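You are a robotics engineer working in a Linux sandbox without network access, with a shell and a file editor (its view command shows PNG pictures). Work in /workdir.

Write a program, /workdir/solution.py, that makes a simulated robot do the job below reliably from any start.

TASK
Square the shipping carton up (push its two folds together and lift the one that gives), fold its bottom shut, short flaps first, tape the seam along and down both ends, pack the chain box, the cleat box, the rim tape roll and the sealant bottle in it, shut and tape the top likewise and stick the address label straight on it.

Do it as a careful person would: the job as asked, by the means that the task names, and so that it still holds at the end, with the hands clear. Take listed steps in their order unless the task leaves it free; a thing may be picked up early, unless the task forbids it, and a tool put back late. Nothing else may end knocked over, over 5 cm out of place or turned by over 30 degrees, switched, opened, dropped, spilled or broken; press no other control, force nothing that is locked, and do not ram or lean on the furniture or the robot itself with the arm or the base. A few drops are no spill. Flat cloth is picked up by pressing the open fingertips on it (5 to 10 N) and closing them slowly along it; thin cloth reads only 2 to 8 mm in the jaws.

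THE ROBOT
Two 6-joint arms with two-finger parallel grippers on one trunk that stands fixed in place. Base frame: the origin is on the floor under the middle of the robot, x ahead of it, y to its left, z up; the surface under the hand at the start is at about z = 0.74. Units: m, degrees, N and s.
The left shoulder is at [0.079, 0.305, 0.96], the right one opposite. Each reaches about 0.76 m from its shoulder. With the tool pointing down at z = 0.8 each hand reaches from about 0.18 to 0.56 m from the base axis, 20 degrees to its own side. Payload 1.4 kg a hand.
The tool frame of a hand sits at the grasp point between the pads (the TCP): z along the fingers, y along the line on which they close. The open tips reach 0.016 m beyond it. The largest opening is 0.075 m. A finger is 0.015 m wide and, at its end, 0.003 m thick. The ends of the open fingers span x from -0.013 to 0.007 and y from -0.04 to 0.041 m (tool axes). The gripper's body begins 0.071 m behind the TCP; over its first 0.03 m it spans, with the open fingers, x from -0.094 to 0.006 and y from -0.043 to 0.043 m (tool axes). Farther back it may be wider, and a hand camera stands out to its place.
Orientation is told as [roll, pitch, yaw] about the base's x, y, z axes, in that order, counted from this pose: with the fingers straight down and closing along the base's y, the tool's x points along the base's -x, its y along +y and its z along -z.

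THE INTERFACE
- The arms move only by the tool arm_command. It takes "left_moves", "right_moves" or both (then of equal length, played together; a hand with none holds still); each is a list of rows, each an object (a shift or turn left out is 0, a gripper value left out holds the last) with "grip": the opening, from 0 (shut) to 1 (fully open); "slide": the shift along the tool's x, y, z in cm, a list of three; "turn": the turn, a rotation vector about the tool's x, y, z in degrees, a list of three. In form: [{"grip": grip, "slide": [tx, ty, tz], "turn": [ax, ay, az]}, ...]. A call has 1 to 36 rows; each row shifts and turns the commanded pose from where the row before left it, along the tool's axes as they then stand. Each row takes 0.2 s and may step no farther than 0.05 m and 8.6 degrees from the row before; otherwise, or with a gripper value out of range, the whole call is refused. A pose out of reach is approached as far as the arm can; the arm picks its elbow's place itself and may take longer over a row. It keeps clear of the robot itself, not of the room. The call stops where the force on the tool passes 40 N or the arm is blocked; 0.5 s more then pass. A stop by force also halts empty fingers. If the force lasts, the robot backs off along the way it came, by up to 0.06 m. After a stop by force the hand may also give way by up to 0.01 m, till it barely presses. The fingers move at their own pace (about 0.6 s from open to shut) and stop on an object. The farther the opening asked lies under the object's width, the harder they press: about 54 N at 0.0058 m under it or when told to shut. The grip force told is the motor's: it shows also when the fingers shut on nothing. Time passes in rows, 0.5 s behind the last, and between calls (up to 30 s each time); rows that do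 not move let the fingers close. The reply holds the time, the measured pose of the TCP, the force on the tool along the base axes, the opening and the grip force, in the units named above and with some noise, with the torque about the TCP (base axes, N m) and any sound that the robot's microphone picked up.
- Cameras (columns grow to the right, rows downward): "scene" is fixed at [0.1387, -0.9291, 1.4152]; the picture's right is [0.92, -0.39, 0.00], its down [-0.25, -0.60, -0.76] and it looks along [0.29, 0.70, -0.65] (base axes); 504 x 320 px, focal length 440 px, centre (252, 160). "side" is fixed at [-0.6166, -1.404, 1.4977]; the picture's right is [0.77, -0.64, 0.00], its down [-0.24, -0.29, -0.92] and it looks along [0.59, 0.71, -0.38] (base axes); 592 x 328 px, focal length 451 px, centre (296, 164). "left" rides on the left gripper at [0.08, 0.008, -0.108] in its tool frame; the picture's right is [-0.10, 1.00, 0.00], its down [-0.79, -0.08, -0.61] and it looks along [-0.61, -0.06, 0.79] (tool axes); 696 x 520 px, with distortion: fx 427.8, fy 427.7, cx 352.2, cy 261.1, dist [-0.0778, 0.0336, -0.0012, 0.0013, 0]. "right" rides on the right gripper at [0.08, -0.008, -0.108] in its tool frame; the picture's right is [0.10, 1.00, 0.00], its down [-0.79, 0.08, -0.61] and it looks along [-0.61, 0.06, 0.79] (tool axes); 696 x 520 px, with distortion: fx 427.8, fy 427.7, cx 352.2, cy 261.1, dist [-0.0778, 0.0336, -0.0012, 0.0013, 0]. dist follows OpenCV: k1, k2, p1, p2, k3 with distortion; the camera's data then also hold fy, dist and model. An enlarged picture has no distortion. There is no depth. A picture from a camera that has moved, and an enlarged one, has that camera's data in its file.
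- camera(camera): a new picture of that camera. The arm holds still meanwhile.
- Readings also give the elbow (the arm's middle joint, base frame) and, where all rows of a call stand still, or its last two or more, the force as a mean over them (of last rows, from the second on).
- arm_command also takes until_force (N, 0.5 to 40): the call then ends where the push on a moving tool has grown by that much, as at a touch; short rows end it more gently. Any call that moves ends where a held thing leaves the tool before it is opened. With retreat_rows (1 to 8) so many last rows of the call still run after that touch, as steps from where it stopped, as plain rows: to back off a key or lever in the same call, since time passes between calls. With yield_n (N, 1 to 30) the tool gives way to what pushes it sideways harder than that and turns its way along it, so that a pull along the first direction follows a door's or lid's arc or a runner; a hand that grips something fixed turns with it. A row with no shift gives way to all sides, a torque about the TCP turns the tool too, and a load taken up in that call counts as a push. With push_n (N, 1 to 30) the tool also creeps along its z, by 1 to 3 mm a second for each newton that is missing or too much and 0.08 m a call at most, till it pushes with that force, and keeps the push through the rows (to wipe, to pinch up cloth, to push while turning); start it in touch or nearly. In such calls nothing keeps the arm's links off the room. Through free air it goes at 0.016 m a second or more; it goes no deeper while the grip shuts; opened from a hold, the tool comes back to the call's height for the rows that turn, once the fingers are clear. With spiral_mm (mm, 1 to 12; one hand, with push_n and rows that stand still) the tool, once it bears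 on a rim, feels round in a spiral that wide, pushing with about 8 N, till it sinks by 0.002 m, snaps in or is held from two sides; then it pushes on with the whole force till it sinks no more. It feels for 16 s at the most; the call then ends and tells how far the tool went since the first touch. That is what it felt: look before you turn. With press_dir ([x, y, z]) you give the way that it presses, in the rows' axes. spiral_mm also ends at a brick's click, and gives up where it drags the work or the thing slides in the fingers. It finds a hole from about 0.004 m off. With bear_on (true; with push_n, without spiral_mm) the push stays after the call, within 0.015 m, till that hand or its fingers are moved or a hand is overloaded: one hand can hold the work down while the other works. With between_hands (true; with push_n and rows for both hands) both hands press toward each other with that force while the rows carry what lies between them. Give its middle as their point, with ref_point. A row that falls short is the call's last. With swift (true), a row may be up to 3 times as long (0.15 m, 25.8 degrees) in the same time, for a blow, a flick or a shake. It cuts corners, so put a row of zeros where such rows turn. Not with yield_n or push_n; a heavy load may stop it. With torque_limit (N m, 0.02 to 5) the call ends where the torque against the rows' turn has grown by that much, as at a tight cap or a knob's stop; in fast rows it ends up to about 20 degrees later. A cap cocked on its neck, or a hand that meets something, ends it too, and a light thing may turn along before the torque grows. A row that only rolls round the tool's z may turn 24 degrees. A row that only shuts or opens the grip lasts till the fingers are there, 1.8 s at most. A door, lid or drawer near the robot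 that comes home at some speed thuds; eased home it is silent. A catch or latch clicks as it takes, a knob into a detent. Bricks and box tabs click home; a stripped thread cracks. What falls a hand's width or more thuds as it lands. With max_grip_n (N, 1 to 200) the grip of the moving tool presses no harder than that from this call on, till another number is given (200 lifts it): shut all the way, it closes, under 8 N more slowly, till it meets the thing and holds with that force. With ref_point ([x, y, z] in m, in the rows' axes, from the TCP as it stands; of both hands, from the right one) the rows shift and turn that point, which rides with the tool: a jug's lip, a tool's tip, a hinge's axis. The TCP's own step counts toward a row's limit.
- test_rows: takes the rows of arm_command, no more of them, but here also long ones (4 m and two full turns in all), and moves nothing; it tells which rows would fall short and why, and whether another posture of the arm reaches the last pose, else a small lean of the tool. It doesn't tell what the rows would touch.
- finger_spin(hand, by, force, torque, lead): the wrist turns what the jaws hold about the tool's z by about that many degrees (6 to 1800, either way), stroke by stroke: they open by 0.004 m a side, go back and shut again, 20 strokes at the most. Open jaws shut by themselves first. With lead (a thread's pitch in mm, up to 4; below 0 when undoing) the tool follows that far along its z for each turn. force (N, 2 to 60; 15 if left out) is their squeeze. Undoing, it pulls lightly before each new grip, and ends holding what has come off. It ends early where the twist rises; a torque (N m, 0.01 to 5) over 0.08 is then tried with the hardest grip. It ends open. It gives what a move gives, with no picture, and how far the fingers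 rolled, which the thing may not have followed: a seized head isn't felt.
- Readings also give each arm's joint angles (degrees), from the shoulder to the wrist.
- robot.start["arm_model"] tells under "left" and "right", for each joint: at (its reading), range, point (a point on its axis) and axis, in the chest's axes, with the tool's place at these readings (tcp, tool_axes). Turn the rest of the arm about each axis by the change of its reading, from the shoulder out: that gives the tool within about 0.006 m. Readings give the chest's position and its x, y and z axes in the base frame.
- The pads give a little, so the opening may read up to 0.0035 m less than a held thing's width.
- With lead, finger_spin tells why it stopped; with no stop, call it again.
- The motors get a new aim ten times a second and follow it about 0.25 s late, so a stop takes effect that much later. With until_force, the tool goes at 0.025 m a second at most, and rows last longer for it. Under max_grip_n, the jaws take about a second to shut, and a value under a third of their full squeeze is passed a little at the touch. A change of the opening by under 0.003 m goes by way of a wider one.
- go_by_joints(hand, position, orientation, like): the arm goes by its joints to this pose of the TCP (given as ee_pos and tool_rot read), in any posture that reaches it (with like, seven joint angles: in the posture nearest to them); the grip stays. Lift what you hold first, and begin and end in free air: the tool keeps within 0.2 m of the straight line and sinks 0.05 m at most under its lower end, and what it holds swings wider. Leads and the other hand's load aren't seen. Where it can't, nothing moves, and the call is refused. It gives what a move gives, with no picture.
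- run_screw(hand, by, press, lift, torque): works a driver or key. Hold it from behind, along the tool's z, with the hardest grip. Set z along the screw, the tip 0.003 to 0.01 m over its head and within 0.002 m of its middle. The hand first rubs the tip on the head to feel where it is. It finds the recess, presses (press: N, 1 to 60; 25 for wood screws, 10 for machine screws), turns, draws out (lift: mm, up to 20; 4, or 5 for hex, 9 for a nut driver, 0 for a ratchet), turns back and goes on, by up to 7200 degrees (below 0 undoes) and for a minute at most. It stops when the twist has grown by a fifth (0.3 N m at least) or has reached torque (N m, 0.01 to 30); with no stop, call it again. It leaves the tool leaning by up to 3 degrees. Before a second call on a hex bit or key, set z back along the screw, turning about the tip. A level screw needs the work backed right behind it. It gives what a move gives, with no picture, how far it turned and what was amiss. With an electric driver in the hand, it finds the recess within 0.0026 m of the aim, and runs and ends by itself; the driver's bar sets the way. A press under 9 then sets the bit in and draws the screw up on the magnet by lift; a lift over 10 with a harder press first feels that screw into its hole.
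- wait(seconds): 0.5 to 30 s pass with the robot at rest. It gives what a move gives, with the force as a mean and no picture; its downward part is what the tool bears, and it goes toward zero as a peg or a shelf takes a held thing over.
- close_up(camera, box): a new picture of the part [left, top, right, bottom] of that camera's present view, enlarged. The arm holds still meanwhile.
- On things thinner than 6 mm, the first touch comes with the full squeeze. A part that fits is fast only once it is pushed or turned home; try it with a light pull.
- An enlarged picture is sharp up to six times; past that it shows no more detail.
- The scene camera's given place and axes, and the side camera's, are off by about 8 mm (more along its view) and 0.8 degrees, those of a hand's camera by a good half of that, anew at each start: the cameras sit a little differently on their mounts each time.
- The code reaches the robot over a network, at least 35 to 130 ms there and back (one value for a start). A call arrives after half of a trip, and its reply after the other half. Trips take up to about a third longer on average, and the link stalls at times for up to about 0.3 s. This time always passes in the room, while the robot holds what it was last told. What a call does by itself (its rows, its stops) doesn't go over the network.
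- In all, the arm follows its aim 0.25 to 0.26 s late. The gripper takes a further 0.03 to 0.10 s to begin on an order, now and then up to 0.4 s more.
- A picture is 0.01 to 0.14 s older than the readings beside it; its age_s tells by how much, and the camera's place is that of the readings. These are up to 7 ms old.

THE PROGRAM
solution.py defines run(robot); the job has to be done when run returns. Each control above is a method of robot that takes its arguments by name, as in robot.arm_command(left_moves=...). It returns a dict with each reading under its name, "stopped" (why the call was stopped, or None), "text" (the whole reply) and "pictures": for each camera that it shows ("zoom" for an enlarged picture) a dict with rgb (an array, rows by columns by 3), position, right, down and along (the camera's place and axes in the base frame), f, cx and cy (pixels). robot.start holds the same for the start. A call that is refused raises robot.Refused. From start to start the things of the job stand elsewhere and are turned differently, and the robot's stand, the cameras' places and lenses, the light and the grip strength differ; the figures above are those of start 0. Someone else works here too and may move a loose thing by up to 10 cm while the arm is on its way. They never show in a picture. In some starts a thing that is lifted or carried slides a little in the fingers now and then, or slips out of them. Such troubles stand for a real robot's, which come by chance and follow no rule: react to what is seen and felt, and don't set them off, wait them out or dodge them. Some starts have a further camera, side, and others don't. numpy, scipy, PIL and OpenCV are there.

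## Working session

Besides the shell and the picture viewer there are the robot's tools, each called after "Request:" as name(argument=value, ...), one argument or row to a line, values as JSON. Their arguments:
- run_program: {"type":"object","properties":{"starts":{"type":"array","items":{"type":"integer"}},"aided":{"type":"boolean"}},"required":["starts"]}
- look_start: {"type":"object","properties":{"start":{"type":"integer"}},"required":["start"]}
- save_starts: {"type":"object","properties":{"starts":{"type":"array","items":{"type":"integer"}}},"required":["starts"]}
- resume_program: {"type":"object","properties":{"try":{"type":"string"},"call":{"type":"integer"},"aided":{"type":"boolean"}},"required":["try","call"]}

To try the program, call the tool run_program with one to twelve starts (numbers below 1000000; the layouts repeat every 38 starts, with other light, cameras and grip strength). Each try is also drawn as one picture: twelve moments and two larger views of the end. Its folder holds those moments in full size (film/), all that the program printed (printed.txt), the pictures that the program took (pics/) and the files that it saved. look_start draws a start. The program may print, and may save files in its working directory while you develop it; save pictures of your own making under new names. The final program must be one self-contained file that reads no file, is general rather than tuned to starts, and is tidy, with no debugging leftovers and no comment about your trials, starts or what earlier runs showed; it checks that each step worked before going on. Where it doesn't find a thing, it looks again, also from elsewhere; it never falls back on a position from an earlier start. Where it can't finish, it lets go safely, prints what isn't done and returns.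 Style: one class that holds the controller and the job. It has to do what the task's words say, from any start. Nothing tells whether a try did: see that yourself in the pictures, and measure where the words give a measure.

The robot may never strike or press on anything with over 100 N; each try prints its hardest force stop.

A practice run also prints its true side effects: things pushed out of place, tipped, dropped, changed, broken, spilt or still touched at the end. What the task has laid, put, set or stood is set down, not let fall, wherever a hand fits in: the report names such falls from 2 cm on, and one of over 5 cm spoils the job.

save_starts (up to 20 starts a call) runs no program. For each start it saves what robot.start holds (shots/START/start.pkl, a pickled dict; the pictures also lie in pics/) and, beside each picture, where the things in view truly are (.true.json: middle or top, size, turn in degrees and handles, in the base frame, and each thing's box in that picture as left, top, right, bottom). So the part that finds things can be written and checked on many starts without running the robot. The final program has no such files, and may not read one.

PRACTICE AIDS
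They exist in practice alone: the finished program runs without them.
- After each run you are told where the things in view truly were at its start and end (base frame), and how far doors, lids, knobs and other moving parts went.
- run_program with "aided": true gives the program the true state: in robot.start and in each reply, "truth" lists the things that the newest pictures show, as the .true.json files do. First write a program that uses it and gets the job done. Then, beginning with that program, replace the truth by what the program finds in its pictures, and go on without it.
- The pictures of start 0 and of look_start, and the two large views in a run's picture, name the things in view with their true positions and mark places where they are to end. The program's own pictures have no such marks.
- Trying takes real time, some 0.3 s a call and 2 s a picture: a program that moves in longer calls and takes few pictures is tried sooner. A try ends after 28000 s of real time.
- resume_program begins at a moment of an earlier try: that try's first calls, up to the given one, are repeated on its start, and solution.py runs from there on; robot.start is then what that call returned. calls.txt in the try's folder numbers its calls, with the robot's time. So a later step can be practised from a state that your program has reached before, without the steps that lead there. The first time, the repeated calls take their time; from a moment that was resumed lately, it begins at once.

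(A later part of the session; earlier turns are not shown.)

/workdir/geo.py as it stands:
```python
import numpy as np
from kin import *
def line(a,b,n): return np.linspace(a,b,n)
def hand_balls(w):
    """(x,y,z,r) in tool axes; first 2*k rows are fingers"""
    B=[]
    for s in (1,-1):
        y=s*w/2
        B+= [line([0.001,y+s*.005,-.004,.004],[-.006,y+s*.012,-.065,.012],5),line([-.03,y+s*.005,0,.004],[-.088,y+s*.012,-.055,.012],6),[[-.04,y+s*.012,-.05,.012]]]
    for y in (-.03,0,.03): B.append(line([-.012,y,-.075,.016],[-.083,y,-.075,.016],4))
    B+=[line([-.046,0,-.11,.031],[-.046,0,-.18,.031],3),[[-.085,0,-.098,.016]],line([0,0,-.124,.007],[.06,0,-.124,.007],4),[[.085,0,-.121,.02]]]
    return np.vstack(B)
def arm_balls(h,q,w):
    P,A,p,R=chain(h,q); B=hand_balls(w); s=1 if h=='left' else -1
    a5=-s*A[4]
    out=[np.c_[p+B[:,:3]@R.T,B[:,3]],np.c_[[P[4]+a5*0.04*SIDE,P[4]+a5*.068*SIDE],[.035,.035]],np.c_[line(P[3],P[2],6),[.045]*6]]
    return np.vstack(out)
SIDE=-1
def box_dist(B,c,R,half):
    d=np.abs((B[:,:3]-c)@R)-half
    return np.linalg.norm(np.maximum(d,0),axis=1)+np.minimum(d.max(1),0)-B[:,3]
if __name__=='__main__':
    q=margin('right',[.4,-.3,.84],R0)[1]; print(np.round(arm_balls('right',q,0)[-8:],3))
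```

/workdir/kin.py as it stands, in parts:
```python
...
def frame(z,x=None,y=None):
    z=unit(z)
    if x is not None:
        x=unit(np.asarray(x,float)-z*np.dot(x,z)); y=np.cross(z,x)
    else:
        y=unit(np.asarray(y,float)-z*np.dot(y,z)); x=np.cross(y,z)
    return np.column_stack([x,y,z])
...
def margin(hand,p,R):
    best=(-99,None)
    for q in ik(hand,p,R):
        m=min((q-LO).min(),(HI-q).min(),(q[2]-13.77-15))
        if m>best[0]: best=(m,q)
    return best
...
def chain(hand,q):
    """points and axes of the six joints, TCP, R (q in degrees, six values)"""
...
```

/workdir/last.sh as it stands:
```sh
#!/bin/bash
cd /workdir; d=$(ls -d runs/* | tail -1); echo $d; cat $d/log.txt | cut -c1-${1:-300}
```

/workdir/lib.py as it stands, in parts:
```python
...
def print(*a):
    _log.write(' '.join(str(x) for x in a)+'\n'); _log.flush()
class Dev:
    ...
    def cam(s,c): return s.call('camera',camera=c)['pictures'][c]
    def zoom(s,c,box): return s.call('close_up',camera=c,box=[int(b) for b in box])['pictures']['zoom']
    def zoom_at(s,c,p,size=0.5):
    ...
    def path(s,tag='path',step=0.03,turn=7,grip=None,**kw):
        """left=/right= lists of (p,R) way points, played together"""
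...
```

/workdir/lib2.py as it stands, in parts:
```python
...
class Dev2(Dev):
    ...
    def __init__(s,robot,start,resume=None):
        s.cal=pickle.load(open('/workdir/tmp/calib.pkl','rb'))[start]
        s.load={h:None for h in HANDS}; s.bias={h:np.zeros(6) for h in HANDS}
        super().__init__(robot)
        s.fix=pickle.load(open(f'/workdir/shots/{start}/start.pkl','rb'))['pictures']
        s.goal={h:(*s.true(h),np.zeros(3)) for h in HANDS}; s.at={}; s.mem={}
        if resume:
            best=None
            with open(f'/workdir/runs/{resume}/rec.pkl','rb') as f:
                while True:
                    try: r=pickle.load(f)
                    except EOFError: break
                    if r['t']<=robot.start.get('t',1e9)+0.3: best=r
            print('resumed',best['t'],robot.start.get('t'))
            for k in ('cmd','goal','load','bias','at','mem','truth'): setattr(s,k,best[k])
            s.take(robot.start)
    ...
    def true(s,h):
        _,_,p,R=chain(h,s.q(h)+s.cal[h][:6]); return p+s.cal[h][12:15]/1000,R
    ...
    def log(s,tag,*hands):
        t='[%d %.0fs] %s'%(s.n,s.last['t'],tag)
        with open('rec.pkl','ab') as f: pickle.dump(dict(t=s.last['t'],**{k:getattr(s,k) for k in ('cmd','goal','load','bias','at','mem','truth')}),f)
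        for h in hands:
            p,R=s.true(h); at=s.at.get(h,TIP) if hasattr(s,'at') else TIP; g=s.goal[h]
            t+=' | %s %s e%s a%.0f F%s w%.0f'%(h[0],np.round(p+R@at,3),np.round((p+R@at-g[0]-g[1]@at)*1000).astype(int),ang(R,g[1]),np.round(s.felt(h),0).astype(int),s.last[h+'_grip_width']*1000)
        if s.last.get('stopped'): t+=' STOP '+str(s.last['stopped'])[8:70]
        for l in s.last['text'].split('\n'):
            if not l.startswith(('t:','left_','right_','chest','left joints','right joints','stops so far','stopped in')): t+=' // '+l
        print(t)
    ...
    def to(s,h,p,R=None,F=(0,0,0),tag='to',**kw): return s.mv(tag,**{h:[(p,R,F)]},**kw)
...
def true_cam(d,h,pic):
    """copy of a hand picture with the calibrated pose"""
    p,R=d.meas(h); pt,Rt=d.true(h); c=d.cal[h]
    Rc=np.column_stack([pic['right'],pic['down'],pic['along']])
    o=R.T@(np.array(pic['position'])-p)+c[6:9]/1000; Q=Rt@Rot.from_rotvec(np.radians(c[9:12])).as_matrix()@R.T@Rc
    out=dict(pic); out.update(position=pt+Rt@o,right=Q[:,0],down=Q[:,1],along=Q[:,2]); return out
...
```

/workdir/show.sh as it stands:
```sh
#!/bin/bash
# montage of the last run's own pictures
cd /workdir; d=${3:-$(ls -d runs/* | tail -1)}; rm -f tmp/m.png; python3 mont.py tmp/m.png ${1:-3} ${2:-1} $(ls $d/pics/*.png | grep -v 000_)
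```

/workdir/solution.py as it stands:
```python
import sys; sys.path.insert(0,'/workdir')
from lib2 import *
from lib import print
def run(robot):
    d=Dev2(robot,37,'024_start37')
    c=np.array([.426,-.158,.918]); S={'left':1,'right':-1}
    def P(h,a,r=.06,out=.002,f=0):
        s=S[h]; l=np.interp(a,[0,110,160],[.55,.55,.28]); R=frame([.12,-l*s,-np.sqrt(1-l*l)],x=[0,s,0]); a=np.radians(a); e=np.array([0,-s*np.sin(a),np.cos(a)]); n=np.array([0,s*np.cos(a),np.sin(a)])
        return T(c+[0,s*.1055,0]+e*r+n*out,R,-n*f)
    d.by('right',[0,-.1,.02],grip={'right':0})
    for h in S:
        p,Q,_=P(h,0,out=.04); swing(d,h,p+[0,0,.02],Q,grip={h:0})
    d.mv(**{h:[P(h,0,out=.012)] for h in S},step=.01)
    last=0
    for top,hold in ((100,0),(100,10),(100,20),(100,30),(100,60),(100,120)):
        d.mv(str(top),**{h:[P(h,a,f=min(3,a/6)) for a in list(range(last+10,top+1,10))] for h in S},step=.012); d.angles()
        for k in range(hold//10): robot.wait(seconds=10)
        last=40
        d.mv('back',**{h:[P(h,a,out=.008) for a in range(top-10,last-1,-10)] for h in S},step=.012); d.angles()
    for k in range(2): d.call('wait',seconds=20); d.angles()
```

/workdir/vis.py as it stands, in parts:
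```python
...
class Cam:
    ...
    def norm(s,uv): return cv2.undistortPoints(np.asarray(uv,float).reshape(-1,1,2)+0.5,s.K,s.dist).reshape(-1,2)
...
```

```bash
cd /workdir; ./last.sh 170 | grep -o '^\[[0-9 ]*s\]\|[lr]B=[0-9.]*' | tr '\n' ' ' | sed 's/\[/\n[/g'
```

```text
[1 64s] 
[2 70s] 
[3 73s] 
[4 74s] 
[5 77s] lB=99.6 rB=102.7 
[6 79s] lB=49.5 rB=51.2 
[7 81s] lB=103.5 rB=102.3 
[8 93s] lB=61.0 rB=60.6 
[9 95s] lB=108.3 rB=104.2 
[10 118s] lB=64.6 rB=62.3 
[11 120s] lB=107.6 rB=105.4 
[12 154s] lB=64.6 rB=62.9 
[13 156s] lB=107.5 rB=103.8 
[14 222s] lB=64.6 rB=62.9 
[15 224s] lB=109.6 rB=104.1 
[16 352s] lB=65.5 rB=62.9 lB=65.5 rB=62.9 lB=65.5 rB=62.9 
```

```bash
cd /workdir
cat > tmp/plan.py <<'EOF'
import sys,os; sys.path.insert(0,'/workdir')
from kin import *
from geo import *
X,Y,Z=np.eye(3); TIP=np.array([-.003,0,.016])
def azv(a): return np.array([np.cos(np.radians(a)),np.sin(np.radians(a)),0])
def panels(c,psi,H,ang):
    """H = top of walls; ang: dict of flap angles for sides '+d','-d','+n','-n' (n = Z x d)"""
    d=azv(psi); n=np.cross(Z,d); c=np.array([c[0],c[1],H]); out={}
    for k,o,a,w,dz in (('+d',d,.105,.0705,-.004),('-d',-d,.105,.0705,-.004),('+n',n,.0765,.102,0),('-n',-n,.0765,.102,0)):
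        t=np.cross(Z,o); out['w'+k]=(c+o*a-Z*(H-.74)/2,np.column_stack([o,t,Z]),np.array([.0015,w+.005,(H-.74)/2-.002]))
        f=np.radians(ang[k]); e=Z*np.cos(f)-o*np.sin(f); m=o*np.cos(f)+Z*np.sin(f)
        out[k]=(c+o*a+Z*dz+e*.0375,np.column_stack([m,t,e]),np.array([.0015,w,.0375]))
    return out
def flap_tip(c,psi,H,k,a,r=.06,out=.003,side=0):
    d=azv(psi); n=np.cross(Z,d); o={'+d':d,'-d':-d,'+n':n,'-n':-n}[k]; A,dz=(.105,-.004) if k[1]=='d' else (.0765,0)
    f=np.radians(a); e=Z*np.cos(f)-o*np.sin(f); m=o*np.cos(f)+Z*np.sin(f)
    return np.array([c[0],c[1],H+dz])+o*A+e*r+m*out+np.cross(Z,o)*side
HB=hand_balls(0); NF=24
def evalpose(h,tip,R,pan,own):
    p=tip-R@TIP; m,q=margin(h,p,R)
    if m<0: return m,0,0,None
    B=arm_balls(h,q,0)
    oth=min(box_dist(B,*b).min() for k,b in pan.items() if k!=own)
    dd=box_dist(B,*pan[own]) if own else np.array([1.]*40)
    return m,min(oth,dd[NF:].min()),dd[:NF].min(),B
def oris(step=12):
    for tilt in (0,10,20,30,40,50):
        for az in ([0] if tilt==0 else np.arange(0,360,360/round(6+tilt*.4))):
            z=-Z*np.cos(np.radians(tilt))+azv(az)*np.sin(np.radians(tilt))
            for xa in range(0,360,20): yield (tilt,round(az),xa),frame(z,x=azv(xa))
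if __name__=='__main__':
  for psi in (90,115,135):
    for c in ((.41,-.12),):
      for H in (.922,):
        for h,k in (('left','+d'),('right','-d')):
          for a in (0,60,110,150):
            pan=panels(c,psi,H,{'+d':a,'-d':a,'+n':0,'-n':0}); tip=flap_tip(c,psi,H,k,a)
            res=[]
            for key,R in oris():
                m,cl,own,_=evalpose(h,tip,R,pan,k)
                if m>=0 and own>-.004: res.append((round(min(m,cl*1000),0),round(m),round(cl*1000),key))
            res.sort(reverse=True); print(psi,c,H,h,a,res[:3])
EOF
time python3 tmp/plan.py | sed 's/np.float64//g'
```

```text
90 (0.41, -0.12) 0.922 left 0 [((57.0), 61, 57, (50, 291, 120)), ((56.0), 66, 56, (50, 305, 180)), ((56.0), 56, 56, (40, 311, 200))]
90 (0.41, -0.12) 0.922 left 60 [((36.0), 44, 36, (40, 278, 120)), ((35.0), 40, 35, (30, 320, 160)), ((35.0), 35, 36, (40, 262, 60))]
90 (0.41, -0.12) 0.922 left 110 [((23.0), 41, 23, (30, 280, 100)), ((23.0), 28, 23, (30, 260, 80)), ((23.0), 23, 24, (20, 283, 100))]
90 (0.41, -0.12) 0.922 left 150 [((16.0), 20, 16, (10, 324, 100)), ((13.0), 17, 13, (10, 288, 100)), ((10.0), 21, 10, (10, 288, 80))]
90 (0.41, -0.12) 0.922 right 0 [((50.0), 52, 50, (50, 42, 160)), ((48.0), 53, 48, (40, 33, 160)), ((48.0), 50, 48, (50, 42, 140))]
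90 (0.41, -0.12) 0.922 right 60 [((35.0), 46, 35, (30, 40, 200)), ((35.0), 35, 36, (20, 26, 220)), ((34.0), 49, 34, (30, 20, 180))]
90 (0.41, -0.12) 0.922 right 110 [((24.0), 34, 24, (20, 77, 260)), ((23.0), 39, 23, (30, 80, 260)), ((23.0), 25, 23, (30, 100, 280))]
90 (0.41, -0.12) 0.922 right 150 [((19.0), 36, 19, (10, 324, 260)), ((16.0), 41, 16, (10, 36, 260)), ((16.0), 41, 16, (10, 0, 260))]
115 (0.41, -0.12) 0.922 left 0 [((61.0), 61, 62, (50, 305, 120)), ((59.0), 64, 59, (50, 291, 120)), ((58.0), 63, 58, (50, 291, 100))]
115 (0.41, -0.12) 0.922 left 60 [((40.0), 40, 40, (30, 300, 120)), ((38.0), 51, 38, (40, 278, 80)), ((38.0), 40, 38, (30, 300, 140))]
115 (0.41, -0.12) 0.922 left 110 [((26.0), 50, 26, (30, 300, 120)), ((22.0), 32, 22, (20, 309, 120)), ((21.0), 66, 21, (40, 295, 120))]
115 (0.41, -0.12) 0.922 left 150 [((15.0), 15, 16, (10, 0, 120)), ((14.0), 22, 14, (10, 324, 120)), ((14.0), 15, 14, (10, 0, 140))]
115 (0.41, -0.12) 0.922 right 0 [((44.0), 44, 44, (40, 49, 200)), ((43.0), 50, 43, (40, 344, 200)), ((43.0), 50, 43, (40, 344, 180))]
115 (0.41, -0.12) 0.922 right 60 [((36.0), 46, 36, (30, 0, 200)), ((36.0), 37, 36, (30, 60, 220)), ((34.0), 38, 34, (30, 340, 180))]
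115 (0.41, -0.12) 0.922 right 110 [((22.0), 28, 22, (10, 72, 280)), ((22.0), 27, 22, (20, 309, 120)), ((22.0), 22, 26, (30, 300, 120))]
115 (0.41, -0.12) 0.922 right 150 [((19.0), 40, 19, (10, 0, 280)), ((19.0), 21, 19, (0, 0, 300)), ((17.0), 39, 17, (10, 36, 280))]
135 (0.41, -0.12) 0.922 left 0 [((61.0), 61, 65, (50, 318, 140)), ((60.0), 60, 62, (50, 305, 120)), ((59.0), 63, 59, (50, 332, 160))]
135 (0.41, -0.12) 0.922 left 60 [((40.0), 40, 40, (30, 320, 140)), ((39.0), 60, 39, (40, 311, 120)), ((38.0), 42, 38, (30, 320, 160))]
135 (0.41, -0.12) 0.922 left 110 [((26.0), 51, 26, (30, 320, 140)), ((20.0), 51, 20, (30, 300, 120)), ((20.0), 32, 20, (20, 309, 140))]
135 (0.41, -0.12) 0.922 left 150 [((15.0), 15, 16, (10, 0, 140)), ((14.0), 22, 14, (10, 288, 140)), ((13.0), 23, 13, (10, 324, 140))]
135 (0.41, -0.12) 0.922 right 0 [((44.0), 56, 44, (40, 0, 220)), ((44.0), 55, 44, (40, 0, 200)), ((42.0), 42, 46, (30, 20, 240))]
135 (0.41, -0.12) 0.922 right 60 [((36.0), 48, 36, (30, 20, 220)), ((34.0), 45, 34, (30, 0, 200)), ((32.0), 45, 32, (30, 40, 220))]
135 (0.41, -0.12) 0.922 right 110 [((26.0), 36, 26, (30, 320, 140)), ((20.0), 27, 20, (10, 0, 300)), ((20.0), 23, 20, (20, 309, 140))]
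135 (0.41, -0.12) 0.922 right 150 [((20.0), 23, 20, (10, 0, 300)), ((17.0), 20, 17, (10, 36, 300)), ((16.0), 18, 16, (10, 72, 300))]
real	0m10.089s
user	0m10.138s
sys	0m0.060s
```

```bash
cd /workdir; cat > tmp/lay.py <<'EOF'
import json,glob,numpy as np,cv2
def things(s):
    T={}
    for f in sorted(glob.glob(f'/workdir/shots/{s}/pics/*.true.json')):
        for t in json.load(open(f))['things']: T[t['name']]=t
    return T
if __name__=='__main__':
  ims=[]
  for s in range(38):
    T=things(s); im=np.full((150,310,3),255,np.uint8); k=230
    px=lambda p:(int((0.5-p[1])*k),int((0.8-p[0])*k))
    def rect(c,sz,yaw,col):
        a=np.radians(yaw); u=np.array([np.cos(a),np.sin(a)]); v=np.array([-u[1],u[0]]); c=np.array(c[:2])
        cv2.polylines(im,[np.array([px(c+u*sz[0]/2*i+v*sz[1]/2*j) for i,j in((1,1),(1,-1),(-1,-1),(-1,1))])],True,col,1)
    for n,t in T.items():
        if 'size' not in t or 'centre' not in t: continue
        col={'chain box':(255,0,0),'cleat box':(0,0,255),'rim tape roll':(0,200,230),'sealant bottle':(0,160,0),'address label':(200,0,200),'red tape gun':(0,0,150)}.get(n,(120,120,120))
        if n=='shipping carton':
            a=np.radians(t['yaw']); rect(np.array(t['centre'][:2])+.075*np.array([np.cos(a),np.sin(a)]),(.36,.256),t['yaw'],(0,100,180))
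        else: rect(t['centre'],t['size'],t.get('yaw',0),col)
    rect((.41,-.12),(.216,.156),135,(0,0,0)); cv2.putText(im,str(s),(2,12),0,.45,(0,0,0)); cv2.rectangle(im,(0,0),(309,149),(200,200,200))
    ims.append(im)
  ims+=[ims[0]*0+255]*2
  cv2.imwrite('/workdir/tmp/m.png',np.vstack([np.hstack(ims[i:i+5]) for i in range(0,40,5)]))
EOF
python3 tmp/lay.py
```

```text
(no output)
```

View /workdir/tmp/m.png

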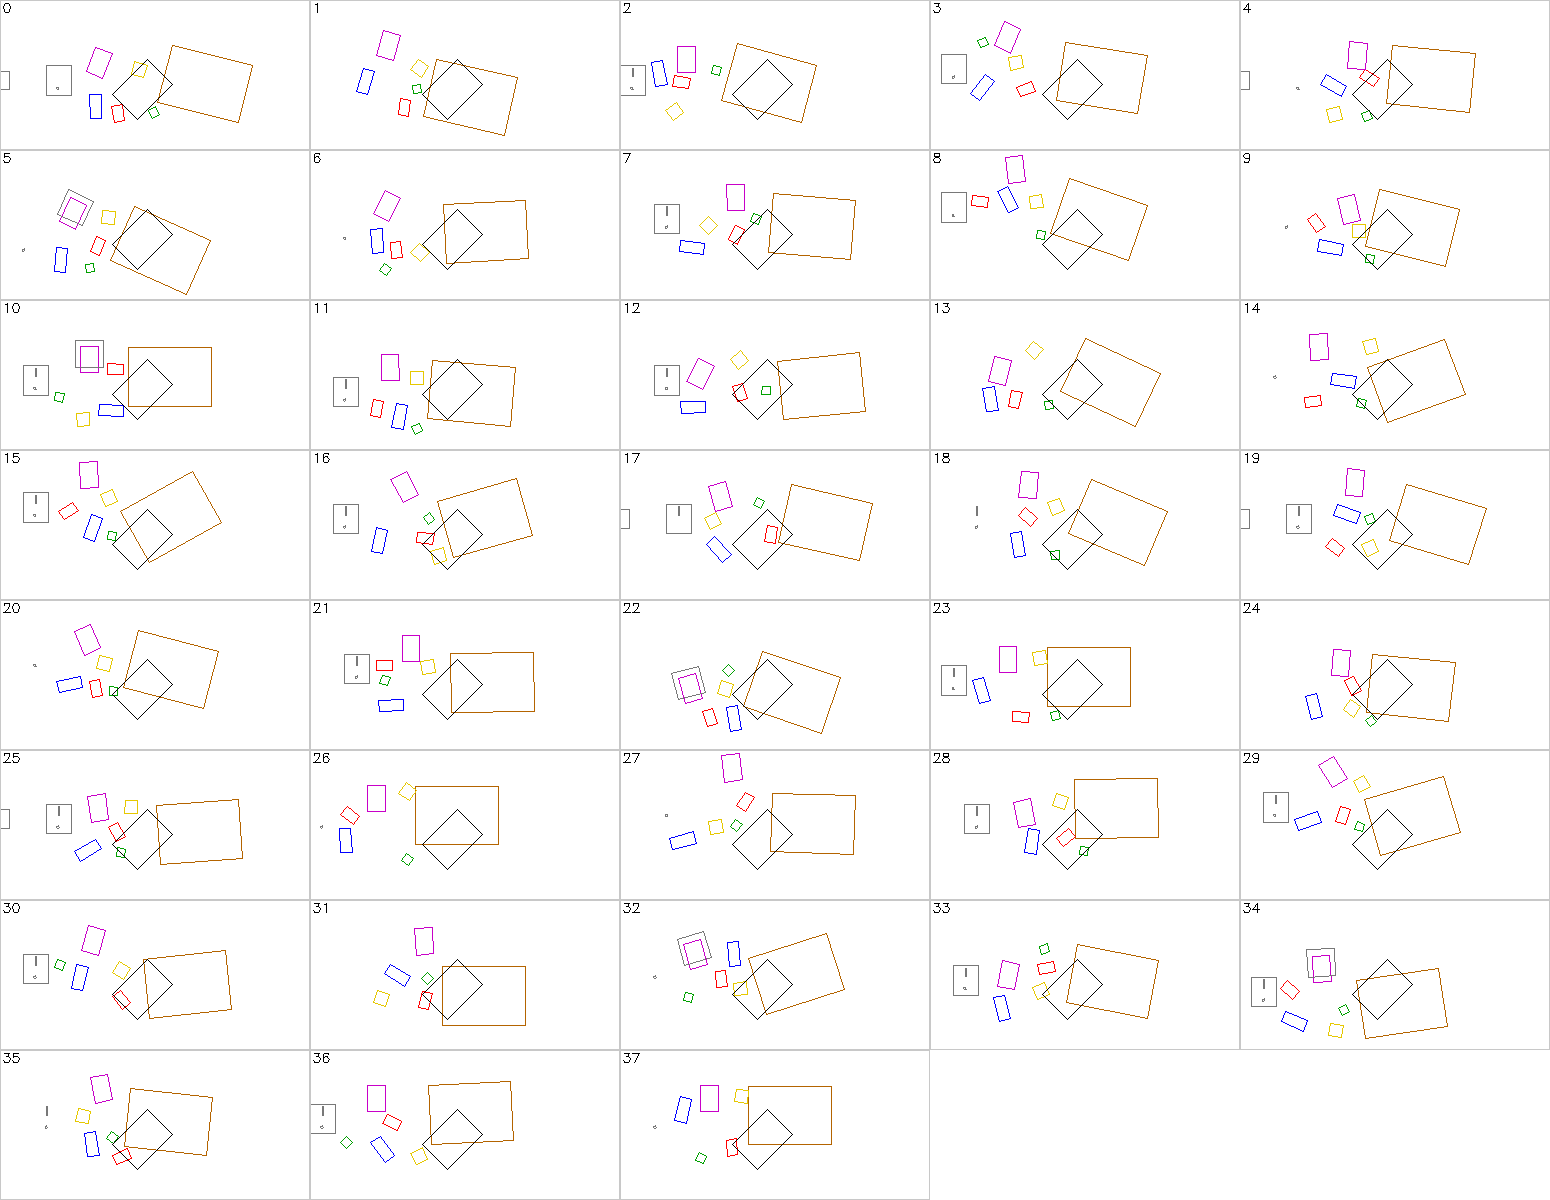

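```bash
cd /workdir
cat > job.py <<'EOF'
"""Erects a shipping carton, tapes its bottom, packs it, tapes its top and labels it."""
import numpy as np
from scipy.spatial.transform import Rotation

X, Y, Z = np.eye(3)
HANDS = ('left', 'right')
SIDE = {'left': 1, 'right': -1}
NONE = np.zeros(3)

# Arm: link lengths, joint ranges and joint stiffness (N m per radian).
UPPER, FORE, WRIST, PALM, ASIDE, CRANK = 0.264, 0.2521, 0.074, 0.1663, 0.044, 13.77
LOW = np.array([-148., -88, 2, -88, 2, -118])
HIGH = np.array([173., 118, 175, 88, 178, 118])
STIFFNESS = np.array([80., 80, 80, 20, 10, 10])
DOWN = np.diag([-1., 1, -1])
TIP = np.array([-0.003, 0, 0.016])

# Carton: half length and half width between the walls' middles, wall height, flap length.
LONG, SHORT, WALL, FLAP, BOARD = 0.105, 0.0765, 0.106, 0.075, 0.003
TABLE = 0.74


def unit(v):
    return np.asarray(v, float) / np.linalg.norm(v)


def sin(degrees):
    return np.sin(np.radians(degrees))


def cos(degrees):
    return np.cos(np.radians(degrees))


def heading(azimuth):
    return np.array([cos(azimuth), sin(azimuth), 0.])


def azimuth(v):
    return np.degrees(np.arctan2(v[1], v[0]))


def wrap(angle, period=360):
    return (angle + period / 2) % period - period / 2


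def cross(a, b):
    return np.array([a[1] * b[2] - a[2] * b[1], a[2] * b[0] - a[0] * b[2], a[0] * b[1] - a[1] * b[0]])


def turn(axis, degrees):
    return Rotation.from_rotvec(unit(axis) * np.radians(degrees)).as_matrix()


def turn_between(a, b):
    """Rotation vector, in degrees and in the axes of a, that takes frame a to frame b."""
    return Rotation.from_matrix(a.T @ b).as_rotvec(degrees=True)


def frame(z, x):
    z = unit(z)
    x = unit(x - z * np.dot(x, z))
    return np.column_stack([x, cross(z, x), z])


def tool(towards, tilt, camera):
    """Tool axes: the fingers lean by tilt towards one azimuth, the camera's side faces another."""
    return turn(heading(towards - 90), tilt) @ frame(-Z, heading(camera))


def forward(hand, q):
    """Joint points, joint axes, TCP and tool axes for six joint angles."""
    side = SIDE[hand]
    out = heading(-side * q[0])
    across = np.array([-out[1], out[0], 0])
    upper, fore, wrist = (out * sin(a) + Z * cos(a) for a in (q[1], q[1] + q[2] - CRANK, q[1] + q[2] + q[3]))
    base = np.array([0.06, 0.3 * side, 0.96])
    shoulder = base + 0.02 * out
    elbow = shoulder + UPPER * upper
    pitch = elbow + FORE * fore
    yaw = pitch + WRIST * wrist
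    axis = cross(across, wrist)
    z = wrist * sin(q[4]) - side * across * cos(q[4])
    x = axis * cos(q[5]) - side * cross(z, axis) * sin(q[5])
    return (np.array([base, shoulder, elbow, pitch, yaw, yaw]),
            np.array([-side * Z, across, across, across, -side * axis, -side * z]),
            yaw + PALM * z + ASIDE * x, np.column_stack([x, cross(z, x), z]))


def inverse(hand, tcp, axes):
    """Joint angles for a pose of the TCP, and how many degrees they keep from their limits."""
    side = SIDE[hand]
    x, z = axes[:, 0], axes[:, 2]
    yaw = tcp - ASIDE * x - PALM * z - [0.06, 0.3 * side, 0.96]
    out = unit([yaw[0], yaw[1], 0])
    across = np.array([-out[1], out[0], 0])
    wrist = unit(z - across * (z @ across))
    pitch = yaw - WRIST * wrist
    ahead, up = pitch @ out - 0.02, pitch[2]
    span = np.hypot(ahead, up)
    bend = np.arccos(np.clip((span ** 2 - UPPER ** 2 - FORE ** 2) / (2 * UPPER * FORE), -1, 1))
    lean = np.degrees(np.arctan2(ahead, up) - np.arctan2(FORE * np.sin(bend), UPPER + FORE * np.cos(bend)))
    elbow = np.degrees(bend) + CRANK
    axis = cross(across, wrist)
    q = np.array([-side * azimuth(out), lean, elbow, wrap(azimuth([wrist[2], wrist @ out]) - lean - elbow),
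                  90 + side * np.degrees(np.arcsin(z @ across)), -side * azimuth([axis @ x, cross(axis, x) @ z])])
    stretch = np.degrees(bend) - 15 - 1000 * max(span - UPPER - FORE, 0)
    return q, min((q - LOW).min(), (HIGH - q).min(), stretch)


def hand_balls(opening):
    """Balls (x, y, z, radius in tool axes) that fill the gripper; the first 24 are the fingers."""
    balls = []
    for s in (1, -1):
        y = s * opening / 2
        balls += [np.linspace([0.001, y + s * 0.005, -0.004, 0.004], [-0.006, y + s * 0.012, -0.065, 0.012], 5),
                  np.linspace([-0.03, y + s * 0.005, 0, 0.004], [-0.088, y + s * 0.012, -0.055, 0.012], 6),
                  [[-0.04, y + s * 0.012, -0.05, 0.012]]]
    balls += [np.linspace([-0.012, y, -0.075, 0.016], [-0.083, y, -0.075, 0.016], 4) for y in (-0.03, 0, 0.03)]
    balls += [np.linspace([-0.046, 0, -0.11, 0.031], [-0.046, 0, -0.18, 0.031], 3), [[-0.085, 0, -0.098, 0.016]],
              np.linspace([0, 0, -0.124, 0.007], [0.06, 0, -0.124, 0.007], 4), [[0.085, 0, -0.121, 0.02]]]
    return np.vstack(balls)


def arm_balls(hand, q, held):
    """The balls of the hand (held, in tool axes), the wrist and the forearm in the base frame."""
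    points, joint_axes, tcp, axes = forward(hand, q)
    motor = points[4] + np.outer([0.04, 0.068], SIDE[hand] * joint_axes[4])
    return np.vstack([np.c_[tcp + held[:, :3] @ axes.T, held[:, 3]], np.c_[motor, [0.035] * 2],
                      np.c_[np.linspace(points[3], points[2], 6), [0.045] * 6]])


def box_gaps(balls, box):
    centre, axes, half = box
    out = np.abs((balls[:, :3] - centre) @ axes) - half
    return np.linalg.norm(np.maximum(out, 0), axis=1) + np.minimum(out.max(1), 0) - balls[:, 3]


def ball_gap(a, b):
    return (np.linalg.norm(a[:, None, :3] - b[None, :, :3], axis=2) - a[:, 3:] - b[:, 3]).min()


class Packer:
    """The controller of both arms and the steps of the job."""

    def __init__(self, robot):
        self.robot = robot
        self.reading = robot.start
        self.errors = {hand: np.zeros(15) for hand in HANDS}
        self.point = {hand: TIP for hand in HANDS}
        self.load = {hand: (0, NONE) for hand in HANDS}
        self.sent = {hand: self.read_pose(hand) for hand in HANDS}
        self.goal = {hand: (*self.pose(hand), NONE) for hand in HANDS}

    # ---- arms ----

    def call(self, control, **arguments):
        reply = getattr(self.robot, control)(**arguments)
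        if 'left_ee_pos' in reply:
            self.reading = reply
        return reply

    def read_pose(self, hand):
        turned = Rotation.from_euler('xyz', self.reading[hand + '_tool_rot'], degrees=True)
        return np.array(self.reading[hand + '_ee_pos']), turned.as_matrix() @ DOWN

    def opening(self, hand):
        return self.reading[hand + '_grip_width']

    def joints(self, hand):
        return inverse(hand, *self.read_pose(hand))[0] + self.errors[hand][:6]

    def place(self, hand, q):
        """Working point and tool axes at these joint angles."""
        _, _, tcp, axes = forward(hand, q)
        return tcp + self.errors[hand][12:] / 1000 + axes @ self.point[hand], axes

    def pose(self, hand):
        return self.place(hand, self.joints(hand))

    def solve(self, hand, point, axes):
        return inverse(hand, point - axes @ self.point[hand] - self.errors[hand][12:] / 1000, axes)

    def work_with(self, hand, point):
        """Makes another point, given in tool axes, the one that poses refer to."""
        at, axes, force = self.goal[hand]
        self.goal[hand] = (at + axes @ (point - self.point[hand]), axes, force)
        self.point[hand] = point

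    def levers(self, hand, q):
        """Joint torques per newton at the working point, and those that bear the load."""
        points, joint_axes, tcp, axes = forward(hand, q)
        weight, centre = self.load[hand]
        return (np.cross(joint_axes, tcp + axes @ self.point[hand] - points),
                np.cross(joint_axes, tcp + axes @ centre - points)[:, 2] * weight)

    def aim(self, hand, point, axes, force):
        """The pose to command so that the soft joints hold the hand here, pressing with force."""
        q, _ = self.solve(hand, point, axes)
        levers, bearing = self.levers(hand, q)
        q = q - self.errors[hand][:6] + np.degrees((levers @ force + bearing) / STIFFNESS)
        return forward(hand, np.clip(q, LOW + 1, HIGH - 1))[2:]

    def felt(self, hand):
        """The force with which the hand presses, from how far its joints trail the command."""
        q = self.joints(hand)
        levers, bearing = self.levers(hand, q)
        trail = inverse(hand, *self.sent[hand])[0] + self.errors[hand][:6] - q
        trust = 1 / np.array([0.4, 0.6, 0.6, 0.12, 0.08, 0.05])
        return np.linalg.lstsq(levers * trust[:, None], (np.radians(trail) * STIFFNESS - bearing) * trust, rcond=None)[0]

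    @staticmethod
    def between(starts, ends, step, swing):
        """Cuts the ways of the hands from one pose and force to the next into equally many pieces."""
        turns = {hand: turn_between(starts[hand][1], ends[hand][1]) for hand in ends}
        count = max(max(np.linalg.norm(ends[hand][0] - starts[hand][0]) / step, np.linalg.norm(turns[hand]) / swing,
                        np.linalg.norm(ends[hand][2] - starts[hand][2]) / 3) for hand in ends)
        count = max(int(np.ceil(count - 1e-6)), 1)
        return [{hand: (starts[hand][0] * (1 - a) + ends[hand][0] * a,
                        starts[hand][1] @ Rotation.from_rotvec(turns[hand] * a, degrees=True).as_matrix(),
                        starts[hand][2] * (1 - a) + ends[hand][2] * a) for hand in ends}
                for a in np.arange(1, count + 1) / count]

    def move(self, ways, step=0.03, swing=7, grip=None, **options):
        """Plays lists of (point, axes, force) for one or both hands; tells whether nothing stopped it."""
        rows = {hand: [] for hand in ways}
        for stage in zip(*ways.values()):
            ends = {hand: (np.asarray(s[0], float), s[1], np.asarray(s[2], float) if len(s) > 2 else NONE)
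                    for hand, s in zip(ways, stage)}
            for piece in self.between(self.goal, ends, step, swing):
                self.goal.update(piece)
                aims = {hand: (*self.aim(hand, *piece[hand]), NONE) for hand in ways}
                for row in self.between({hand: (*self.sent[hand], NONE) for hand in ways}, aims, 0.049, 8.5):
                    for hand, (tcp, axes, _) in row.items():
                        before, before_axes = self.sent[hand]
                        rows[hand].append({'slide': (before_axes.T @ (tcp - before) * 100).tolist(),
                                           'turn': turn_between(before_axes, axes).tolist()})
                        self.sent[hand] = tcp, axes
        for hand, opening in (grip or {}).items():
            rows[hand][0]['grip'] = opening
        for first in range(0, max(map(len, rows.values())), 36):
            moves = {hand + '_moves': rows[hand][first:first + 36] for hand in ways}
            if self.call('arm_command', **moves, **options)['stopped']:
                for hand in ways:
                    self.sent[hand] = self.read_pose(hand)
                    self.goal[hand] = (*self.pose(hand), NONE)
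                return False
        return True

    def go(self, hand, point, axes=None, force=NONE, **options):
        return self.move({hand: [(point, self.goal[hand][1] if axes is None else axes, force)]}, **options)

    def shift(self, hand, by, **options):
        return self.go(hand, self.goal[hand][0] + by, **options)

    def grip(self, hand, opening, **options):
        self.call('arm_command', **{hand + '_moves': [{'grip': opening}]}, **options)

    def by_joints(self, hand, start, end):
        """Poses along the straight way between two poses in joint space."""
        a, b = self.solve(hand, *start[:2])[0], self.solve(hand, *end[:2])[0]
        return [self.place(hand, q) for q in np.linspace(a, b, 2 + int(np.abs(b - a).max() / 6))[1:]]

    def swing(self, hand, point, axes, **options):
        return self.move({hand: self.by_joints(hand, self.goal[hand], (np.asarray(point, float), axes))}, step=0.045, swing=8, **options)
EOF
cat > dev.py <<'EOF'
import sys,time,pickle,builtins; sys.path.insert(0,'/workdir')
from job import *
np.set_printoptions(precision=4,suppress=True,linewidth=200)
_log=open('log.txt','w')
def log(*a): _log.write(' '.join(str(x) for x in a)+'\n'); _log.flush()
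class Dev(Packer):
    quiet=False
    def __init__(s,robot,start=None,resume=None,**kw):
        s.truth={}; s.now={}; s.n=0; s.start=start; s.depth=0
        super().__init__(robot)
        if resume:
            best=None
            with open(f'/workdir/runs/{resume}/rec.pkl','rb') as f:
                while True:
                    try: r=pickle.load(f)
                    except EOFError: break
                    if r['t']<=robot.start.get('t',1e9)+0.3: best=r
            log('resumed',best['t'],robot.start.get('t'))
            if 'cmd' in best:
                s.sent=best['cmd']; s.truth=best['truth']; s.calib()
                s.goal={h:(g[0]+g[1]@TIP,g[1],g[2]) for h,g in best['goal'].items()}
            else: s.__dict__.update({k:v for k,v in best.items() if k not in('t','reading')})
        elif start is not None and kw.get('calib',True): s.calib()
        s.take(robot.start)
    def calib(s):
        s.errors={h:np.array(v) for h,v in pickle.load(open('/workdir/tmp/calib.pkl','rb'))[s.start].items() if h in HANDS}
        s.goal={h:(*s.pose(h),NONE) for h in HANDS}
    def take(s,r):
        if 'truth' in r:
            s.now={t['name'].replace('shipping carton ',''):t for t in r['truth']}; s.truth.update(s.now)
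    def save(s):
        if s.reading.get('dry'): return
        with open('rec.pkl','ab') as f: pickle.dump(dict({k:v for k,v in s.__dict__.items() if k not in('robot','reading','now')},t=s.reading['t']),f)
    def call(s,control,**kw):
        r=super().call(control,**kw); s.n+=1; s.take(r); s.save(); return r
    def report(s,tag,hands):
        t='[%d %.0fs] %s'%(s.n,s.reading['t'],tag)
        for h in hands:
            p,R=s.pose(h); g=s.goal[h]
            t+=' |%s %s e%s a%.0f F%s w%.0f'%(h[0],np.round(p,3),np.round((p-g[0])*1000).astype(int),np.linalg.norm(turn_between(R,g[1])),np.round(s.felt(h)).astype(int),s.opening(h)*1000)
        if s.reading.get('stopped'): t+=' STOP '+str(s.reading['stopped'])[8:70]
        for l in s.reading.get('text','').split('\n'):
            if l and not l.startswith(('t:','left_','right_','chest','left joints','right joints','stops so far','stopped in')): t+=' // '+l
        log(' '.join(t.split()).replace('[ ','['))
    def aim(s,h,p,R,F):
        q,m=s.solve(h,p,R)
        if m<s.__dict__.get('worst',(99,))[0]: s.worst=(m,h,np.round(q).astype(int))
        return super().aim(h,p,R,F)
    def move(s,ways,*a,**kw):
        s.worst=(99,); r=super().move(ways,*a,**kw); s.save()
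        f=sys._getframe(1)
        while f.f_code.co_name in('go','shift','swing','move'): f=f.f_back
        if not s.quiet or not r: s.report(f.f_code.co_name+':%d'%f.f_lineno,ways)
        if s.worst[0]<8: log('   !! margin %.0f %s %s'%s.worst)
        return r
    def angles(s,which='BTW'):
        t=' '.join('%s=%.0f'%(k[0]+k.split()[1][0].upper(),v['now']) for k,v in sorted(s.now.items(),key=lambda a:a[0].split()[1:]+a[0].split()[:1]) if 'now' in v and k.split()[0] in('left','right','front','back') and k.split()[1][0].upper() in which)
        c=s.now.get('shipping carton'); i=s.now.get('inside')
        log('    ',t,c and (c['centre'],c['yaw'],c['tilt']),i and i['top'])
    def zoom_at(s,c,p,size=0.5):
        if s.reading.get('dry'): return
        pic=pickle.load(open(f'/workdir/shots/{s.start}/start.pkl','rb'))['pictures'][c]
        d=np.array(p)-pic['position']; z=d@pic['along']; u=pic['cx']+pic['f']*(d@pic['right'])/z; v=pic['cy']+pic['f']*(d@pic['down'])/z
        H,W=pic['rgb'].shape[:2]; w=min(pic['f']*size/z/2,W/2); h=w*H/W
        u=np.clip(u,w,W-w); v=np.clip(v,h,H-h)
        return s.call('close_up',camera=c,box=[int(b) for b in (u-w,v-h,u+w,v+h)])['pictures']['zoom']
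EOF
python3 - <<'EOF'
import sys; sys.path.insert(0,'/workdir')
import job,kin,numpy as np,time,pickle
rng=np.random.default_rng(0)
for h in job.HANDS:
    for k in range(3):
        q=np.array([0,20,100,30,90,0])+rng.uniform(-40,40,6)
        a=job.forward(h,q); b=kin.chain(h,q)
        print(max(np.abs(x-y).max() for x,y in zip(a,b)),np.abs(job.inverse(h,*a[2:])[0]-q).max())
t=time.time()
for k in range(1000): job.inverse(h,*a[2:])
print(time.time()-t); print(np.round(job.tool(0,30,180),2),np.round(kin.rot([0,1,0],-30)@kin.R0,2))
print(pickle.load(open('/workdir/tmp/calib.pkl','rb'))[37])
EOF
```

```text
1.1102230246251565e-16 1.4210854715202004e-14
1.6653345369377348e-16 2.842170943040401e-14
0.0 4.263256414560601e-14
1.1102230246251565e-16 4.973799150320701e-14
1.1102230246251565e-16 4.263256414560601e-14
0.0 7.105427357601002e-14
0.0629115104675293
[[-0.87  0.    0.5 ]
 [ 0.    1.    0.  ]
 [-0.5   0.   -0.87]] [[-0.87  0.    0.5 ]
 [ 0.    1.    0.  ]
 [-0.5   0.   -0.87]]
{'left': array([ 0.21730138,  0.3891849 , -0.42907268,  3.20943301,  1.44340006,
       -4.38240032,  1.3554232 ,  3.00081   ,  9.43549332, -0.01357879,
       -0.08583314,  0.23594868, 11.9554013 , -2.63978679, -4.26562525]), 'right': array([ 0.3431162 ,  0.53242887, -0.14712362,  2.3936686 ,  1.32842559,
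       -0.1362854 , -2.90801242, -3.64468121, -2.18721144,  0.02702247,
        0.23430978,  0.29494336, 11.98037227,  1.26303733,  0.14335928])}
```

```bash
cd /workdir; cat > tmp/opt.py <<'EOF'
import sys; sys.path.insert(0,'/workdir')
from job import *
from scipy.optimize import least_squares
np.set_printoptions(precision=3,suppress=True,linewidth=200)
def panels(c,psi,H,ang):
    d=heading(psi); n=heading(psi-90); c=np.array([c[0],c[1],H]); out={}
    for k,o,a,w,dz in (('+d',d,.105,.0705,-.004),('-d',-d,.105,.0705,-.004),('+n',n,.0765,.102,0),('-n',-n,.0765,.102,0)):
        t=np.cross(Z,o); out['w'+k]=(c+o*a-Z*(H-.74)/2,np.column_stack([o,t,Z]),np.array([.0015,w+.005,(H-.74)/2-.002]))
        e=Z*cos(ang[k])-o*sin(ang[k]); m=o*cos(ang[k])+Z*sin(ang[k])
        out[k]=(c+o*a+Z*dz+e*.0375,np.column_stack([m,t,e]),np.array([.0015,w,.0375]))
    return out
def flap_tip(c,psi,H,k,a,r=.06,out=.004):
    d=heading(psi); n=heading(psi-90); o={'+d':d,'-d':-d,'+n':n,'-n':-n}[k]; A,dz=(.105,-.004) if k[1]=='d' else (.0765,0)
    return np.array([c[0],c[1],H+dz])+o*A+(Z*cos(a)-o*sin(a))*r+(o*cos(a)+Z*sin(a))*out
HB=hand_balls(0)
def mk(v): 
    t=np.hypot(v[0],v[1]); return tool(azimuth(v[:2]),t,v[2])
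def show(v): return (int(round(azimuth(v[:2]))),int(round(np.hypot(v[0],v[1]))),int(round(v[2])))
def un(a,t,c): return [t*cos(a),t*sin(a),c]
CASES=[((.41,-.15),135,.922),((.41,-.15),135,.8475),((.425,-.165),130,.922),((.395,-.135),140,.922)]
def flaps(keys,own,other,samples,x,r,verbose=False):
    V=x.reshape(2,len(keys),3); res=[]; worst={}
    for c,psi,H in CASES:
        for a in samples:
            ang={k:(a if k in own else other) for k in('+d','-d','+n','-n')}; pan=panels(c,psi,H,ang); Bs=[]
            for i,h in enumerate(HANDS):
                v=[np.interp(a,keys,V[i,:,j]) for j in range(3)]; R=turn(Z,psi-135)@mk(v); tip=flap_tip(c,psi,H,own[i],a,r)
                q,m=inverse(h,tip-R@TIP,R); B=arm_balls(h,q,HB); Bs.append(B)
                oth=min(box_gaps(B,b).min() for k,b in pan.items() if k not in (own[i],'w'+own[i]) and not(k[0]!='w' and other>0 and k not in own))
                g=np.minimum(box_gaps(B,pan[own[i]]),box_gaps(B,pan['w'+own[i]]))
                vals=dict(m=m,oth=oth*1e3,body=g[24:].min()*1e3,fing=np.delete(g[:24],[0,12]).min()*1e3)
                res+=[max(25-m,0),max(25-vals['oth'],0),max(15-vals['body'],0),2*max(2-vals['fing'],0)]
                for k,vv in vals.items(): worst[h[0]+k]=min(worst.get(h[0]+k,(999,)),(round(vv),a))
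            hh=ball_gap(*Bs)*1e3; res.append(max(30-hh,0)); worst['hh']=min(worst.get('hh',(999,)),(round(hh),a))
    if verbose: print([[show(v) for v in W] for W in V],worst)
    return np.r_[res,.12*np.diff(V,axis=1).ravel()]
if __name__=='__main__':
    if sys.argv[1]=='s':
      keys=[0,100,150]; S=[0,35,70,100,125,150]
      for x0 in ([un(315,35,135),un(315,30,135),un(315,15,135),un(0,35,220),un(30,20,260),un(100,12,305)],[un(315,35,135),un(315,30,135),un(315,15,135),un(40,35,290),un(100,20,305),un(100,12,305)]):
        f=lambda x,**k: flaps(keys,('+d','-d'),0,S,x,.06,**k); o=least_squares(f,np.ravel(x0),diff_step=None,max_nfev=25,x_scale=10); print(round(o.cost)); f(o.x,verbose=True)
    else:
      keys=[0,90]; S=[0,30,60,90]
      for x0 in ([un(300,40,135),un(290,40,135),un(45,30,225),un(45,35,225)],[un(280,40,80),un(270,40,80),un(45,30,290),un(45,35,290)]):
        f=lambda x,**k: flaps(keys,('+n','-n'),90,S,x,.055,**k); o=least_squares(f,np.ravel(x0),max_nfev=25,x_scale=10); print(round(o.cost)); f(o.x,verbose=True)
EOF
(python3 tmp/opt.py s & python3 tmp/opt.py l; wait)
```

```text
0
[[(-82, 61, 170), (-84, 59, 170)], [(1, 50, 212), (2, 50, 212)]] {'lm': (25, 0), 'loth': (29, 90), 'lbody': (15, 90), 'lfing': (8, 90), 'rm': (25, 0), 'roth': (27, 90), 'rbody': (32, 0), 'rfing': (6, 0), 'hh': (30, 90)}
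1
[[(-69, 49, 107), (-73, 45, 109)], [(51, 47, 286), (53, 48, 294)]] {'lm': (25, 0), 'loth': (26, 90), 'lbody': (30, 0), 'lfing': (2, 0), 'rm': (25, 0), 'roth': (33, 90), 'rbody': (40, 90), 'rfing': (2, 0), 'hh': (30, 90)}
15248
[[(-46, 37, 136), (-55, 36, 143), (-50, 23, 136)], [(1, 36, 221), (45, 26, 262), (104, 13, 303)]] {'lm': (36, 150), 'loth': (14, 100), 'lbody': (19, 150), 'lfing': (-2, 150), 'rm': (6, 150), 'roth': (9, 100), 'rbody': (28, 150), 'rfing': (4, 150), 'hh': (-14, 70)}
1092
[[(-58, 33, 109), (-53, 66, 114), (-53, 21, 131)], [(40, 29, 283), (96, 27, 271), (96, 27, 274)]] {'lm': (32, 150), 'loth': (23, 125), 'lbody': (21, 150), 'lfing': (-1, 150), 'rm': (19, 100), 'roth': (15, 125), 'rbody': (18, 150), 'rfing': (-4, 150), 'hh': (25, 150)}
```

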